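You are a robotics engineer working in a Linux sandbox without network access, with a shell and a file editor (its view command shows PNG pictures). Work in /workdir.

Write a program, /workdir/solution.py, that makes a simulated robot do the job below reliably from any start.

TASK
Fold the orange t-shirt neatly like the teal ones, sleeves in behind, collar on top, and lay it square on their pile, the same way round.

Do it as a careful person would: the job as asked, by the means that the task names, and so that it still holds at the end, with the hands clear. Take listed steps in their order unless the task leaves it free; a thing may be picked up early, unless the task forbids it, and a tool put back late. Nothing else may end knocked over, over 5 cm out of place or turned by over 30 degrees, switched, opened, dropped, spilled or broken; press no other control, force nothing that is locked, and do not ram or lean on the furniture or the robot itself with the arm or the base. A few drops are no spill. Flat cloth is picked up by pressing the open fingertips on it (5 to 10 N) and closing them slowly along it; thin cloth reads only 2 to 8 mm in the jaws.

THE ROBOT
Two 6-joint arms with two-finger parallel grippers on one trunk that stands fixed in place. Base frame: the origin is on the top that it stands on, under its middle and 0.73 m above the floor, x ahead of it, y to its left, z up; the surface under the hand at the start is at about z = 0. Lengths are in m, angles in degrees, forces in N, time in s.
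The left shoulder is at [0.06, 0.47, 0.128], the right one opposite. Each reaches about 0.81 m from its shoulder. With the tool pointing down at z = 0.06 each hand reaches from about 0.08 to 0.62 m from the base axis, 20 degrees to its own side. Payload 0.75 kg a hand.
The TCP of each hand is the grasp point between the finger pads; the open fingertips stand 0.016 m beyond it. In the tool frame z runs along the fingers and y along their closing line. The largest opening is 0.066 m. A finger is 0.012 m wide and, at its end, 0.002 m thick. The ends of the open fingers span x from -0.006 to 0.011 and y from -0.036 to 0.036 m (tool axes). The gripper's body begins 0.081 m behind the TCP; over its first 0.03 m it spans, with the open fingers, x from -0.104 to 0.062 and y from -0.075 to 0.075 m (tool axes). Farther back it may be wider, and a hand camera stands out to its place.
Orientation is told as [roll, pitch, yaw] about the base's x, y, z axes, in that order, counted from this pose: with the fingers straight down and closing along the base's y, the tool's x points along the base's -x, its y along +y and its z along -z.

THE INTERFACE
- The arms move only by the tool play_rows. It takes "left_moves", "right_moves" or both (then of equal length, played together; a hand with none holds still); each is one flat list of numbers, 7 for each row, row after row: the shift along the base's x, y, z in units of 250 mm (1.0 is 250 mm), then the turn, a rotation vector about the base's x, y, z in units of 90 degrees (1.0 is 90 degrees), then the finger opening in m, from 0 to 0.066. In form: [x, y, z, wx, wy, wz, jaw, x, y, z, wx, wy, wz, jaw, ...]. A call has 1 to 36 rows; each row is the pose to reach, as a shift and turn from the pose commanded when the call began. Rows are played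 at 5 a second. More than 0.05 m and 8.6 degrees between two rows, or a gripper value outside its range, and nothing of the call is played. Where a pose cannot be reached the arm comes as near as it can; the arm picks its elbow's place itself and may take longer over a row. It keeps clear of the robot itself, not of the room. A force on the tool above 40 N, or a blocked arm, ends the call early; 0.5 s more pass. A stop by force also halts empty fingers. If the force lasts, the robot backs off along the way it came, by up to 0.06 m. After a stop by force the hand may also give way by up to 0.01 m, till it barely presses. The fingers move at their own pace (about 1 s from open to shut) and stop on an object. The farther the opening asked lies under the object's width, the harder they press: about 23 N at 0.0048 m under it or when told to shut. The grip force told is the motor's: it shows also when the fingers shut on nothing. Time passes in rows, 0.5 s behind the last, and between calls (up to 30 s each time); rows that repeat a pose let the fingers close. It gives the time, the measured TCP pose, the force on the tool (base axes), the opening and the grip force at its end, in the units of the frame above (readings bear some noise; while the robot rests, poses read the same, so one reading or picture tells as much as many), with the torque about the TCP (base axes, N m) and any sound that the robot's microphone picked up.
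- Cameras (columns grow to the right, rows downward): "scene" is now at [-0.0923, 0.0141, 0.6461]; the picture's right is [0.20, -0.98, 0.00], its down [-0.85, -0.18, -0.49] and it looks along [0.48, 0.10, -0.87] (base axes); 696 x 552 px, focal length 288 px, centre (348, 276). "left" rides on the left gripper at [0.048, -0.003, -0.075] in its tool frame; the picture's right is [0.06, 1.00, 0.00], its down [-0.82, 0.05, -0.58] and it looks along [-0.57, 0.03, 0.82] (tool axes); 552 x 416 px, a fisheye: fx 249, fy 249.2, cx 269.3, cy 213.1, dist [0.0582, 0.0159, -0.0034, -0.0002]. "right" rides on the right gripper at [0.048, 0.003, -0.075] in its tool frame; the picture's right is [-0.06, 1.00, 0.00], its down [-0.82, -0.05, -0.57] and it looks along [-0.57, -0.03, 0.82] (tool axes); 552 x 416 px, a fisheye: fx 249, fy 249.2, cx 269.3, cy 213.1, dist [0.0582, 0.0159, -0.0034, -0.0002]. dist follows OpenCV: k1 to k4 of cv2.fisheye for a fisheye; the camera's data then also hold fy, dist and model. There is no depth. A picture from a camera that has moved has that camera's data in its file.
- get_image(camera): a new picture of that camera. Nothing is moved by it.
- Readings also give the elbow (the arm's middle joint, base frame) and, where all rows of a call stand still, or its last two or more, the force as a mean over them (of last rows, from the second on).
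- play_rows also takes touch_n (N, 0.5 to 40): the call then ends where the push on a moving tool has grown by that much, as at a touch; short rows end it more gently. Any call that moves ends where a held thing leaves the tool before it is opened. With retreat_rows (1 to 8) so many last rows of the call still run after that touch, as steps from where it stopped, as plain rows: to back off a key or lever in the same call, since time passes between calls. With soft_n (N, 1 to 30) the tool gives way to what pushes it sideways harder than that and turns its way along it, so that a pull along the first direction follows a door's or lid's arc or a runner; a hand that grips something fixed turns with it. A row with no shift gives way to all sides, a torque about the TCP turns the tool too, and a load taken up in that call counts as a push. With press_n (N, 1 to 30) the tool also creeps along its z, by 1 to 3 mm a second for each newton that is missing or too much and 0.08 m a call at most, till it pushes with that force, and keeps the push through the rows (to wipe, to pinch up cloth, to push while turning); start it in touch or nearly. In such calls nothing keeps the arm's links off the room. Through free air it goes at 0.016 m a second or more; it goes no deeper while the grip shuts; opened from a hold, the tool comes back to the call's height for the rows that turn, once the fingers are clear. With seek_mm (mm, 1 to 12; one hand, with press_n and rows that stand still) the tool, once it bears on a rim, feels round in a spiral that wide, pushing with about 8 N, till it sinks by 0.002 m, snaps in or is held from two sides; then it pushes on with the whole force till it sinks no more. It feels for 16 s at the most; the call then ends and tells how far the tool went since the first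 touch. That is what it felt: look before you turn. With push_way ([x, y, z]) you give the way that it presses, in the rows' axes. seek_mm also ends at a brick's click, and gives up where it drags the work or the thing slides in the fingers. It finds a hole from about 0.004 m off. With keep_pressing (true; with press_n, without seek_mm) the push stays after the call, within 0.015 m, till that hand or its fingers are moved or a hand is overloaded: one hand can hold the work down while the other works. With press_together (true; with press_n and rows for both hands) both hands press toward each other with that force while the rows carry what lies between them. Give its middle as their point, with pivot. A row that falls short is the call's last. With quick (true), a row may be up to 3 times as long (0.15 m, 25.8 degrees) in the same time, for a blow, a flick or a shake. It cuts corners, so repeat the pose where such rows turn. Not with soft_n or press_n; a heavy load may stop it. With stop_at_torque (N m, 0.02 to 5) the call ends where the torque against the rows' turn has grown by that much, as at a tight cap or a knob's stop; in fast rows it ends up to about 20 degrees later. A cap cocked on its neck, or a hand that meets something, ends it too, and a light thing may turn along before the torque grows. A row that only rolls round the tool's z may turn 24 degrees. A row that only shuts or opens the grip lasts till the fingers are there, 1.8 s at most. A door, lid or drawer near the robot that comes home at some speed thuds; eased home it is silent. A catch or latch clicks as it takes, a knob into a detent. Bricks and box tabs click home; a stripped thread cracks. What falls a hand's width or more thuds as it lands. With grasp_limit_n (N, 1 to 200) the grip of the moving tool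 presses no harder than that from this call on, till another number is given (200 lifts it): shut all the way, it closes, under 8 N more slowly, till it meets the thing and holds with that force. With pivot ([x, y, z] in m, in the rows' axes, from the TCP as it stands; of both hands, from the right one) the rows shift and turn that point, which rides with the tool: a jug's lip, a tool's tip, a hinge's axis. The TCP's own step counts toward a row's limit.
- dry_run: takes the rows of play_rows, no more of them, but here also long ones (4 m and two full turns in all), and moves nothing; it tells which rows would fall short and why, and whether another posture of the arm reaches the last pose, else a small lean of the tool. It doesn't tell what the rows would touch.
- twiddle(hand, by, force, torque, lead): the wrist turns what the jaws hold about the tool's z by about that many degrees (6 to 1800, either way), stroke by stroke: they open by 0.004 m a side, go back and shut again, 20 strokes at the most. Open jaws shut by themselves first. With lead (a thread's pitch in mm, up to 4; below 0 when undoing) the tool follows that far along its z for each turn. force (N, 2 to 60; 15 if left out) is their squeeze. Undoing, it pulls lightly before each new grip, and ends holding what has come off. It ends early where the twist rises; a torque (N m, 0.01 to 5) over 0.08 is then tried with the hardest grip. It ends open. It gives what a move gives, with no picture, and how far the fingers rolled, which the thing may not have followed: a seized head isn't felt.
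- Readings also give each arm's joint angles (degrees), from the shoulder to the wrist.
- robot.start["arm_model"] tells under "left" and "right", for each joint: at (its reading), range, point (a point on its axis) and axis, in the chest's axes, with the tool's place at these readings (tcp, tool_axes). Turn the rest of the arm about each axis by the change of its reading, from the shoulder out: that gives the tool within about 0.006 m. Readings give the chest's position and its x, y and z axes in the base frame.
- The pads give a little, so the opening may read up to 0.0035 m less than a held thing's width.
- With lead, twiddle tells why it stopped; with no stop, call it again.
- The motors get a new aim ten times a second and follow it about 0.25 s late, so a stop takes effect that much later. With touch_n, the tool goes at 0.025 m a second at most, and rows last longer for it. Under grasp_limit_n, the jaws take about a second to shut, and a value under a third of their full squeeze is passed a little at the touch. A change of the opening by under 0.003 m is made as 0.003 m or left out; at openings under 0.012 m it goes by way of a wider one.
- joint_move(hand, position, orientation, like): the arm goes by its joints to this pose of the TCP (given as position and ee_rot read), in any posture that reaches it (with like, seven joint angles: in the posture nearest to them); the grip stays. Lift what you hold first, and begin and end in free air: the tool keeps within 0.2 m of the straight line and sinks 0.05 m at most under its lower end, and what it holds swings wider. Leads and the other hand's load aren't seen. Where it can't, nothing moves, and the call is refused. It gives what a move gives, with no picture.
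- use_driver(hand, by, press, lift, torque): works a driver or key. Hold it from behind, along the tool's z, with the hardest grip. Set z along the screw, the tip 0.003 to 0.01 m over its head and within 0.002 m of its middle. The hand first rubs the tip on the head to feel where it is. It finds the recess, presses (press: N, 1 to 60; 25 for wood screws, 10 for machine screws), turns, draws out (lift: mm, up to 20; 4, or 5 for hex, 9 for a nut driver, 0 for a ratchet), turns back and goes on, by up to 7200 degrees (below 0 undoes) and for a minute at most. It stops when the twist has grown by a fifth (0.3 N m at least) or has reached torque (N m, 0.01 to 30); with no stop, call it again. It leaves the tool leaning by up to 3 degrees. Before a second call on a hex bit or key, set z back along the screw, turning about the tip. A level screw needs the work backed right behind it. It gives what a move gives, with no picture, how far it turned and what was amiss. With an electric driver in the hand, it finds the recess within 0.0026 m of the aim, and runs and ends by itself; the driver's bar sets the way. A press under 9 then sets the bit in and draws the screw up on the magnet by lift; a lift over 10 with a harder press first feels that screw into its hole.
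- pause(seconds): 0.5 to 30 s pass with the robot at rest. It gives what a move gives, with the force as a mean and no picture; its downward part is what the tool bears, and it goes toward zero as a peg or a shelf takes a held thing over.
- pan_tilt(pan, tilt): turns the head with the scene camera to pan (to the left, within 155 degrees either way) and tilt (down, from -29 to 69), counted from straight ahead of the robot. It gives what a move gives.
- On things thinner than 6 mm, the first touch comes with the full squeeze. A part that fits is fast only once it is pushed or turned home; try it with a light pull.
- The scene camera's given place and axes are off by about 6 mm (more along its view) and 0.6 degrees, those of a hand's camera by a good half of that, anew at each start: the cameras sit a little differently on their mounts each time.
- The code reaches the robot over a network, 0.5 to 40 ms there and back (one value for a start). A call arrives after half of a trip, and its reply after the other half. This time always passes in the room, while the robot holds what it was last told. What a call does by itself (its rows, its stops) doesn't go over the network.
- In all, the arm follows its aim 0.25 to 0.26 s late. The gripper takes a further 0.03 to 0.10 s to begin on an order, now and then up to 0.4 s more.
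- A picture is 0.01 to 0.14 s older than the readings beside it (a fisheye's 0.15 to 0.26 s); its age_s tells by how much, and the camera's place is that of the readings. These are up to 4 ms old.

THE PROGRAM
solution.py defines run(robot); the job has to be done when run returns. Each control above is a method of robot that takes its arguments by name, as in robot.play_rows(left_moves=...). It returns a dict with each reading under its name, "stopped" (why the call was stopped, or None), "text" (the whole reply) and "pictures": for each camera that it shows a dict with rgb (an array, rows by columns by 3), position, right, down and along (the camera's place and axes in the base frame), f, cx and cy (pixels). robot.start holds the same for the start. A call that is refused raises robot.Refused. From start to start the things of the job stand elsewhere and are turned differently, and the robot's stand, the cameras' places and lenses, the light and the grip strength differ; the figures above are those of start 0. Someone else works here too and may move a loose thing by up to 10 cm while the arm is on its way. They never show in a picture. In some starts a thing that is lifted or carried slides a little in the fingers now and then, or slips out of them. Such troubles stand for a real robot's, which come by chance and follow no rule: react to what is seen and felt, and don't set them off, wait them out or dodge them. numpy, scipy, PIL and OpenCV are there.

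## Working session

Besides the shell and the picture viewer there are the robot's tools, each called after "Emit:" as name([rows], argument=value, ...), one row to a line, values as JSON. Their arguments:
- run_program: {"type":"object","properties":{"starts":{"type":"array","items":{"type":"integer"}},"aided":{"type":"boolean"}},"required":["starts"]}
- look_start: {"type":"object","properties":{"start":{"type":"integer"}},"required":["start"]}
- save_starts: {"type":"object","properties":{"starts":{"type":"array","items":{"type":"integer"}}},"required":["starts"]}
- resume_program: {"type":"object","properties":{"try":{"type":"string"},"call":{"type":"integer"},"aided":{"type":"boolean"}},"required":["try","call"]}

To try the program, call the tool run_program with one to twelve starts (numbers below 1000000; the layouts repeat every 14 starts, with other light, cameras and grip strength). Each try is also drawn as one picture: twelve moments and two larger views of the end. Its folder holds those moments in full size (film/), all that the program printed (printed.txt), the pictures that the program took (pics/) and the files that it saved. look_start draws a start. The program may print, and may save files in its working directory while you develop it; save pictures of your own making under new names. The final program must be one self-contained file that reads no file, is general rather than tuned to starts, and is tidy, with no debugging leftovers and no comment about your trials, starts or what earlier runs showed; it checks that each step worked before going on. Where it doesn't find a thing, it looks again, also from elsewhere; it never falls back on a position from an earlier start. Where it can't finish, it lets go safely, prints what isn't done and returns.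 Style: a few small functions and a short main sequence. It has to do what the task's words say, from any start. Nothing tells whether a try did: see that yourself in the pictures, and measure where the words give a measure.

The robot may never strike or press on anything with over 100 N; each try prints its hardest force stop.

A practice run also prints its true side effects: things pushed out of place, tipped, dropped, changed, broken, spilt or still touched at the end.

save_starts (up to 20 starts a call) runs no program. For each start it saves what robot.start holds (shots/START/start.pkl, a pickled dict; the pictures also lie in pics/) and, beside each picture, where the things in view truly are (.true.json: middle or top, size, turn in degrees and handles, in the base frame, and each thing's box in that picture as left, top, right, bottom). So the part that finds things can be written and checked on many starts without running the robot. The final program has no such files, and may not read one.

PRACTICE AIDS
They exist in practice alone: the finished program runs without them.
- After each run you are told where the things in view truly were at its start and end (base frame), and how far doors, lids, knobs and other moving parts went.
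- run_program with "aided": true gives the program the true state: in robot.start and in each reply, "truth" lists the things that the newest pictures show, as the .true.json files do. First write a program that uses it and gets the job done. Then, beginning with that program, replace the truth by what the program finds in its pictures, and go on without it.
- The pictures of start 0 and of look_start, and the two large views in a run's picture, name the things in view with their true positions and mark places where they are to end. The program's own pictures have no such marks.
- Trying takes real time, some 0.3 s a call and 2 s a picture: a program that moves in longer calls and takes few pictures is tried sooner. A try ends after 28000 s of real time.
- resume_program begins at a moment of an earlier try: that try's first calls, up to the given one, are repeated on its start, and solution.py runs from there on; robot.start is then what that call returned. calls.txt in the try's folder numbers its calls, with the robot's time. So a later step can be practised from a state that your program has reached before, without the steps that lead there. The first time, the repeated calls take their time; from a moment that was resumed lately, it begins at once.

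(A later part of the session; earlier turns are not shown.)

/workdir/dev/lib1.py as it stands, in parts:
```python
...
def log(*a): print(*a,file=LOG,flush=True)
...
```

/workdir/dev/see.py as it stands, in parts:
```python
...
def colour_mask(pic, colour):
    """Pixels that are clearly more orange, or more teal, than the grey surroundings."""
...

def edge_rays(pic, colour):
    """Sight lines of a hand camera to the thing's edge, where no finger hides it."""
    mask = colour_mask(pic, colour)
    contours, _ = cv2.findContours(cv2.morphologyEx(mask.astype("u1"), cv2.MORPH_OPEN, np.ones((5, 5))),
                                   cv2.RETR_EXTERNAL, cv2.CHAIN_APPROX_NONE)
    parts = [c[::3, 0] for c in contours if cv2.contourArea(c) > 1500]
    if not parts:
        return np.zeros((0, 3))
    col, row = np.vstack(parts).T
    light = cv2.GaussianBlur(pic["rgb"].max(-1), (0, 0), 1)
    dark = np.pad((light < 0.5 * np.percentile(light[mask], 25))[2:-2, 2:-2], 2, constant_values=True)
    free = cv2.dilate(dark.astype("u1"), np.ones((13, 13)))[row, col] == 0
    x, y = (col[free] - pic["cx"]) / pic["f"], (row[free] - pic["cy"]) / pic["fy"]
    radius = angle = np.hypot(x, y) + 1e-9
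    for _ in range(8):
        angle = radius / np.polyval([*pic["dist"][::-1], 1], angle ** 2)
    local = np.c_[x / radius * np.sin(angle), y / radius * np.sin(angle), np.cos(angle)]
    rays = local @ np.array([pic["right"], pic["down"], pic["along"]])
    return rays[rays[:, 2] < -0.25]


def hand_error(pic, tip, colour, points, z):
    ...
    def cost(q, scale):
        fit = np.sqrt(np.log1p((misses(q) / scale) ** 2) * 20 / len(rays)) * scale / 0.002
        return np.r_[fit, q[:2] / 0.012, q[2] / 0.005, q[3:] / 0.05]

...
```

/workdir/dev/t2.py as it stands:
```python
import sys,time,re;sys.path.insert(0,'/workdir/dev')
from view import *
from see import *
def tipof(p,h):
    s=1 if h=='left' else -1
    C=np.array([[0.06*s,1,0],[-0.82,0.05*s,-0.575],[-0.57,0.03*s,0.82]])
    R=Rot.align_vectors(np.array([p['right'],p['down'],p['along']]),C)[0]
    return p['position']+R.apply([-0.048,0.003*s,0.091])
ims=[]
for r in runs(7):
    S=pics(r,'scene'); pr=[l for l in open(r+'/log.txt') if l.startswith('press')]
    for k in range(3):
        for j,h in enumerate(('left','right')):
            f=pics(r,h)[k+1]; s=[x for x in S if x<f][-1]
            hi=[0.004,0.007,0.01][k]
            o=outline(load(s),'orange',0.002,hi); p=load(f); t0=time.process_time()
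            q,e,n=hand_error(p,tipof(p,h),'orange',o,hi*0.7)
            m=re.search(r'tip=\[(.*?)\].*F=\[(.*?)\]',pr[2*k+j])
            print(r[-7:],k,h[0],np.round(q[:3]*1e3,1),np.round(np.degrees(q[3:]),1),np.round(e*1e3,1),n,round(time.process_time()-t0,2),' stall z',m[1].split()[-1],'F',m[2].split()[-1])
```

View /tmp/a.png

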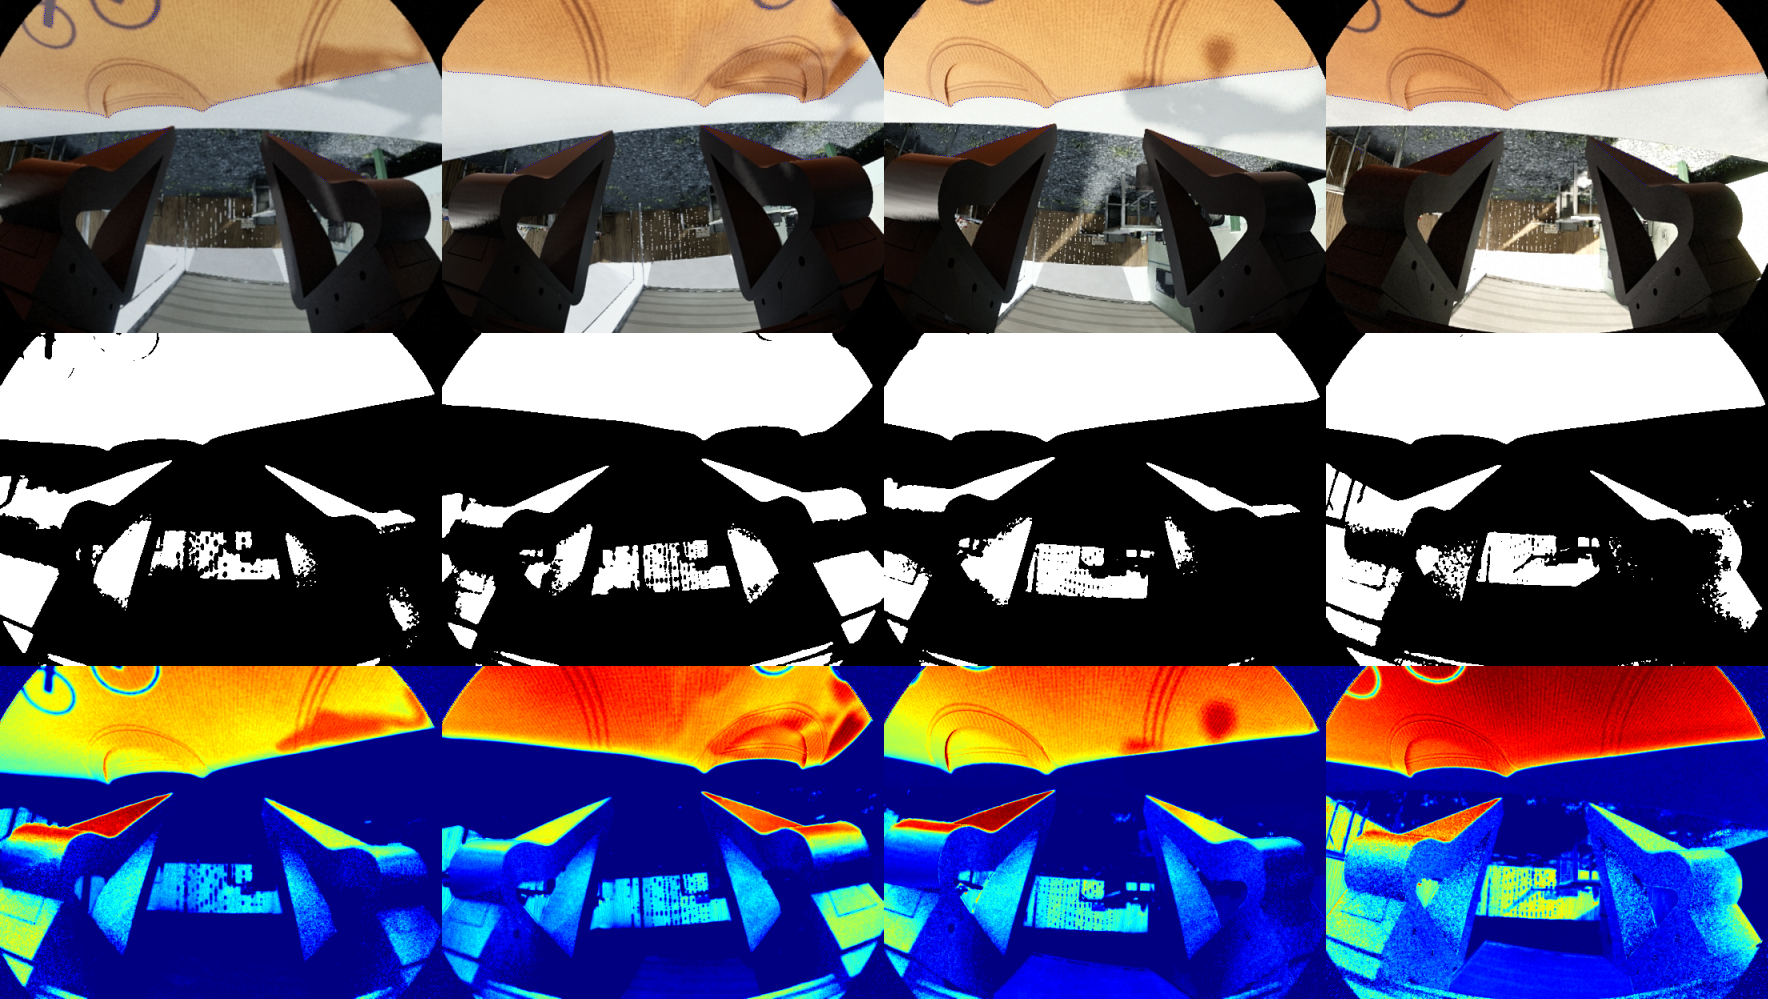

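```bash
cd /workdir; python3 - <<'E'
s=open('dev/see.py').read()
a=s.index('def edge_rays'); b=s.index('    x, y = (col[free]')
s=s[:a]+'''def edge_rays(pic, colour):
    """Sight lines of a hand camera to the thing's edge, where no finger hides it."""
    mask = colour_mask(pic, colour)
    light = cv2.GaussianBlur(pic["rgb"].max(-1), (0, 0), 1)
    dark = np.pad((light < 0.45 * np.percentile(light[mask], 70))[2:-2, 2:-2], 2, constant_values=True)
    solid = cv2.morphologyEx((mask & ~dark).astype("u1"), cv2.MORPH_OPEN, np.ones((5, 5)))
    contours, _ = cv2.findContours(solid, cv2.RETR_EXTERNAL, cv2.CHAIN_APPROX_NONE)
    parts = [c[::3, 0] for c in contours if cv2.contourArea(c) > 1500]
    if not parts:
        return np.zeros((0, 3))
    col, row = np.vstack(parts).T
    free = cv2.dilate(dark.astype("u1"), np.ones((13, 13)))[row, col] == 0
'''+s[b:]
s=s.replace('''* 20 / len(rays)) * scale / 0.002''','''* 40 / len(rays))''')
open('dev/see.py','w').write(s)
E
python3 dev/t2.py | cut -c1-80 | awk 'NR<=24 || NR>48'
python3 - <<'E'
import glob,re
R=[]
for r in sorted(glob.glob('/workdir/runs/00[67]_*')):
    L=open(r+'/log.txt').read().split('\n')
    pr=[l for l in L if l.startswith('press') and 'gap=0.065' not in l and 'gap=0.066' not in l][:4]; sh=[l for l in L if l.startswith('shut')][:4]
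    for i,(a,b) in enumerate(zip(pr,sh)):
        g=lambda l,k:re.search(k+r'=(\[.*?\]|\S+)',l)[1]
        R.append((eval(g(a,'F'))[2],eval(g(a,'tip'))[2],g(a,'gap'),g(b,'gap'),r[-11:],i,g(a,'T')))
for x in sorted(R): print(*x)
E
```

```text
_start0 0 l [ 4.6 -0.2  2.1] [-1.  -0.3 -0.3] [0.6 0.8] 178 0.07  stall z 10 F 1
_start0 0 r [ 13.2 -21.1  -3.8] [-2.2 -2.6  2.2] [0.7 0.9] 179 0.07  stall z 7 F
_start0 1 l [ 8.3 -6.4  4.5] [ 1.6 -0.9 -1.7] [0.8 1.1] 148 0.06  stall z 4 F 12
_start0 1 r [19.5 -7.   2.8] [-5.8 -2.4  0.3] [0.6 0.9] 178 0.07  stall z 7 F 7.
_start0 2 l [ 8.7 -7.4  2.2] [ 0.9 -0.6 -1.1] [0.7 1.3] 96 0.06  stall z 4 F 7.9
_start0 2 r [  6.  -16.6   3.3] [-1.4 -0.7  2.6] [0.9 1.5] 129 0.06  stall z 10 
_start1 0 l [8.7 2.5 0.4] [ 0.4  2.3 -1.2] [1.1 4.1] 207 0.06  stall z 4 F 7.6
_start1 0 r [ 8.  -4.2  7.7] [-3.1 -3.1 -2.4] [0.7 1. ] 197 0.07  stall z 0 F 10
_start1 1 l [ 0.1  0.7 -7.3] [-3.5 -6.4 -2.5] [0.9 1.3] 256 0.07  stall z 14 F 2
_start1 1 r [ 6.1 10.2  2.5] [ 0.6 -1.4 -2.1] [0.8 1.2] 182 0.07  stall z 4 F 8.
_start1 2 l [-4.9  0.2  1.7] [ 0.6 -0.  -2.4] [1.  1.8] 115 0.05  stall z 11 F 1
_start1 2 r [-5.2 -0.7 -1.6] [-0.5  0.7  0.3] [1.  1.6] 89 0.06  stall z 6 F 9.9
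_start2 0 l [13.9 12.5  2.5] [-1.8  0.2 -0.8] [0.7 1. ] 177 0.07  stall z 7 F 12
_start2 0 r [-1.8  5.   3.9] [-2.2 -0.9 -4.4] [0.7 1. ] 178 0.06  stall z -2 F 4
_start2 1 l [ 2.8 23.6  6.4] [ 4.7 -3.   0.5] [0.9 1.1] 201 0.07  stall z 1 F 13
_start2 1 r [ 2.1 13.9 -0. ] [ 1.7 -0.9 -5.7] [0.7 1. ] 179 0.07  stall z 8 F 12
_start2 2 l [-7.  19.1 -0.1] [ 1.6 -0.5  0.4] [1.  1.9] 86 0.06  stall z 5 F 10.
_start2 2 r [-9.7  8.4  1.6] [ 2.4  1.6 -3.1] [1.2 1.7] 61 0.06  stall z 2 F 6.2
_start3 0 l [14.8 15.1  0.3] [0.7 0.  0.7] [0.6 0.8] 176 0.07  stall z 9 F 10.5
_start3 0 r [10.1 -6.2 -3.2] [-1.6  0.2  1.5] [0.8 0.9] 185 0.07  stall z 3 F 15
_start3 1 l [12.3 15.7  3.1] [ 3.1 -1.3 -0.3] [0.9 1.2] 204 0.06  stall z 4 F 15
_start3 1 r [13.2 -2.4  3.1] [-2.6 -0.8 -0.3] [0.7 0.9] 179 0.06  stall z 8 F 13
_start3 2 l [-0.8 17.7  2.8] [ 2.3 -0.5 -0.9] [0.9 1.2] 86 0.06  stall z 5 F 7.2
_start3 2 r [ 4.8 -0.4 -0.5] [-0.1  1.   2.2] [0.8 1.2] 108 0.06  stall z 5 F 14
_start9 0 l [ -8.  -15.8   5.3] [-2.1 -0.2 -0.8] [0.7 1.1] 178 0.08  stall z 4 F
_start9 0 r [ -3.1 -18.1   2.5] [-3.  -2.7  3.5] [0.8 1.1] 214 0.07  stall z 2 F
_start9 1 l [-5.4 -0.6  3.3] [-0.  -4.5  1.8] [0.7 1. ] 221 0.06  stall z 10 F 1
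_start9 1 r [ 1.6 -3.3 -0.2] [-4.2 -0.4  2. ] [0.7 0.9] 178 0.06  stall z 6 F 9.
_start9 2 l [  2.  -11.3   8.6] [ 0.7 -0.4  0.8] [0.6 1.1] 135 0.06  stall z 9 F
_start9 2 r [ -0.4 -14.5   7.6] [-1.   0.5  3.4] [0.8 1.2] 119 0.06  stall z 6 F
start10 0 l [7.  3.6 1. ] [-3.2  1.5  1. ] [0.6 0.9] 179 0.07  stall z 11 F 15.3
start10 0 r [-5.5  3.1  2.4] [ 0.7 -1.3 -0.1] [0.7 1. ] 145 0.06  stall z 2 F 13
start10 1 l [-3.5 -8.   8.7] [ 2.7 -0.6 -0. ] [0.8 1.4] 178 0.06  stall z -6 F 2
start10 1 r [0.9 5.7 0.6] [-0.7 -0.9 -1.1] [0.6 1.2] 186 0.06  stall z 7 F 9.6
start10 2 l [ 5.6 -7.6  0.8] [0.  0.1 0.2] [0.9 1.4] 131 0.06  stall z -1 F 4.4
start10 2 r [8.4 5.4 4.6] [ 0.1 -2.1  1.7] [1.  1.7] 92 0.06  stall z 4 F 8.1
2.6 -6 0.0442 0.0024 007_start10 2 [0.19, 0.0, -0.05]
2.6 -5 0.0509 0.0034 006_start10 2 [0.18, -0.04, -0.06]
4.5 -2 0.045 0.0045 /007_start2 1 [-0.19, 0.0, 0.04]
4.6 -2 0.0499 0.0035 /006_start2 1 [-0.19, 0.0, 0.04]
5.5 -1 0.0396 0.0029 /006_start6 1 [-0.27, 0.01, 0.06]
5.6 -1 0.0446 0.004 /007_start6 1 [-0.29, 0.0, 0.06]
7.4 4 0.0401 0.0034 /006_start1 0 [0.1, 0.06, 0.09]
7.6 4 0.0449 0.0044 /007_start1 0 [0.07, 0.07, 0.09]
7.8 7 0.0437 0.0044 /007_start0 3 [-0.04, 0.07, -0.14]
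8.3 4 0.0449 0.0037 /007_start1 3 [-0.3, 0.07, -0.12]
8.3 5 0.0405 0.0031 /006_start1 3 [-0.3, 0.08, -0.17]
8.5 4 0.0302 0.004 /006_start9 0 [0.23, 0.04, 0.1]
8.7 2 0.0455 0.004 /007_start9 1 [-0.18, -0.05, -0.01]
8.8 4 0.045 0.004 /007_start9 0 [0.27, 0.04, 0.11]
8.8 5 0.0486 0.0034 /006_start5 3 [-0.1, 0.05, -0.09]
9.0 6 0.0442 0.004 /007_start9 3 [0.0, 0.06, -0.09]
9.0 7 0.0395 0.0027 /006_start0 3 [-0.05, 0.08, -0.14]
9.4 6 0.03 0.0027 /006_start9 3 [-0.01, 0.08, -0.1]
9.6 7 0.0446 0.0038 007_start10 3 [-0.21, 0.01, -0.02]
9.9 2 0.0305 0.0 /006_start9 1 [-0.18, -0.05, -0.01]
10.0 5 0.0445 0.0046 /007_start5 3 [-0.07, 0.05, -0.13]
10.4 6 0.0444 0.005 /007_start8 3 [-0.27, 0.02, -0.14]
10.5 0 0.0449 0.0041 /007_start1 1 [-0.09, -0.04, 0.06]
10.5 9 0.0452 0.0062 /007_start3 0 [0.14, 0.04, 0.1]
10.9 5 0.0396 0.0041 /006_start8 0 [0.32, 0.07, 0.15]
10.9 8 0.05 0.0066 /006_start7 3 [0.01, 0.07, -0.1]
10.9 9 0.0304 0.0031 /006_start3 0 [0.13, 0.04, 0.1]
11.3 8 0.03 0.0031 /006_start3 3 [-0.06, 0.08, -0.14]
11.5 8 0.0502 0.0046 /006_start5 0 [0.32, 0.09, 0.16]
11.6 6 0.0391 0.0043 /006_start8 3 [-0.3, 0.02, -0.14]
11.8 8 0.0502 0.0035 /006_start2 3 [-0.44, 0.1, -0.19]
11.9 5 0.0446 0.0055 /007_start8 0 [0.36, 0.07, 0.16]
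11.9 8 0.0452 0.0046 /007_start5 0 [0.3, 0.09, 0.15]
12.0 7 0.0451 0.005 /007_start2 0 [0.35, 0.1, 0.13]
12.0 7 0.0501 0.0038 /006_start2 0 [0.37, 0.1, 0.14]
12.0 8 0.0493 0.0063 /006_start7 0 [0.14, 0.08, 0.13]
12.0 10 0.0397 0.0034 /006_start0 0 [0.33, 0.11, 0.16]
12.1 8 0.0442 0.0034 /007_start2 3 [-0.38, 0.07, -0.21]
12.2 7 0.049 0.0062 006_start10 3 [-0.42, 0.07, -0.13]
12.4 5 0.0502 0.0042 /006_start5 2 [0.27, 0.0, -0.06]
12.4 8 0.0444 0.0046 /007_start7 0 [0.07, 0.07, 0.12]
12.5 0 0.0446 0.005 /007_start6 2 [0.59, 0.04, -0.06]
12.6 0 0.0401 0.0034 /006_start1 1 [-0.1, -0.05, 0.06]
12.7 4 0.0444 0.0039 /007_start0 2 [0.43, 0.0, -0.05]
13.0 5 0.0445 0.003 /007_start5 2 [0.24, -0.01, -0.04]
13.0 7 0.0437 0.0035 /007_start7 3 [0.0, 0.02, -0.06]
13.0 8 0.0445 0.0043 /007_start3 3 [0.41, 0.03, 0.09]
13.1 1 0.0499 0.0038 /006_start2 2 [-0.03, 0.0, -0.02]
13.3 10 0.04 0.0029 /006_start6 3 [-0.43, 0.07, -0.17]
13.3 10 0.0439 0.0047 /007_start6 3 [-0.42, 0.05, -0.14]
13.4 10 0.0447 0.0035 /007_start0 0 [0.38, 0.11, 0.17]
13.7 1 0.0451 0.0042 /007_start2 2 [0.01, 0.02, -0.04]
13.8 9 0.0396 0.0029 /006_start6 0 [0.39, 0.06, 0.19]
13.9 2 0.0449 0.0043 007_start10 1 [-0.49, -0.04, 0.04]
13.9 9 0.0446 0.0029 /007_start6 0 [0.44, 0.07, 0.2]
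14.1 4 0.03 0.0031 /006_start3 2 [0.2, 0.02, -0.08]
14.2 2 0.05 0.0034 006_start10 1 [-0.54, -0.04, 0.05]
14.3 5 0.0446 0.0034 /007_start8 1 [-0.49, -0.05, 0.03]
14.6 0 0.0392 0.0036 /006_start6 2 [0.57, 0.05, -0.03]
15.0 3 0.0444 0.0038 /007_start7 2 [0.35, 0.05, -0.05]
15.3 11 0.0454 0.0046 007_start10 0 [0.49, 0.11, 0.19]
15.3 11 0.0503 0.0062 006_start10 0 [0.51, 0.12, 0.2]
15.5 4 0.0452 0.0031 /007_start3 2 [0.07, 0.03, -0.08]
15.6 3 0.0449 0.0039 /007_start3 1 [0.01, 0.03, 0.06]
15.6 3 0.05 0.0059 /006_start7 2 [0.42, 0.01, -0.05]
15.7 11 0.0498 0.0042 /006_start5 1 [-0.5, -0.1, 0.06]
15.8 3 0.0293 0.0027 /006_start3 1 [-0.09, 0.03, 0.07]
15.9 10 0.0455 0.004 /007_start9 2 [0.14, -0.06, -0.03]
16.0 5 0.0398 0.0038 /006_start8 2 [0.57, 0.01, -0.06]
16.4 5 0.0403 0.0034 /006_start8 1 [-0.54, -0.04, 0.05]
16.9 6 0.0442 0.0036 /007_start8 2 [0.57, 0.0, -0.06]
16.9 7 0.045 0.0035 /007_start0 1 [-0.02, -0.03, 0.05]
17.0 4 0.0451 0.0032 /007_start7 1 [0.01, 0.05, 0.09]
17.0 7 0.039 0.0034 /006_start0 1 [-0.04, -0.04, 0.05]
17.1 4 0.049 0.0059 /006_start7 1 [0.07, 0.05, 0.08]
17.2 4 0.0403 0.0067 /006_start0 2 [0.54, 0.03, -0.06]
18.5 14 0.0388 0.0034 /006_start1 2 [0.38, -0.16, 0.04]
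19.7 10 0.0297 0.0022 /006_start9 2 [0.14, -0.11, -0.05]
20.3 11 0.0456 0.0038 /007_start5 1 [-0.65, -0.01, 0.08]
22.2 14 0.0445 0.0041 /007_start1 2 [0.73, -0.09, -0.07]
```

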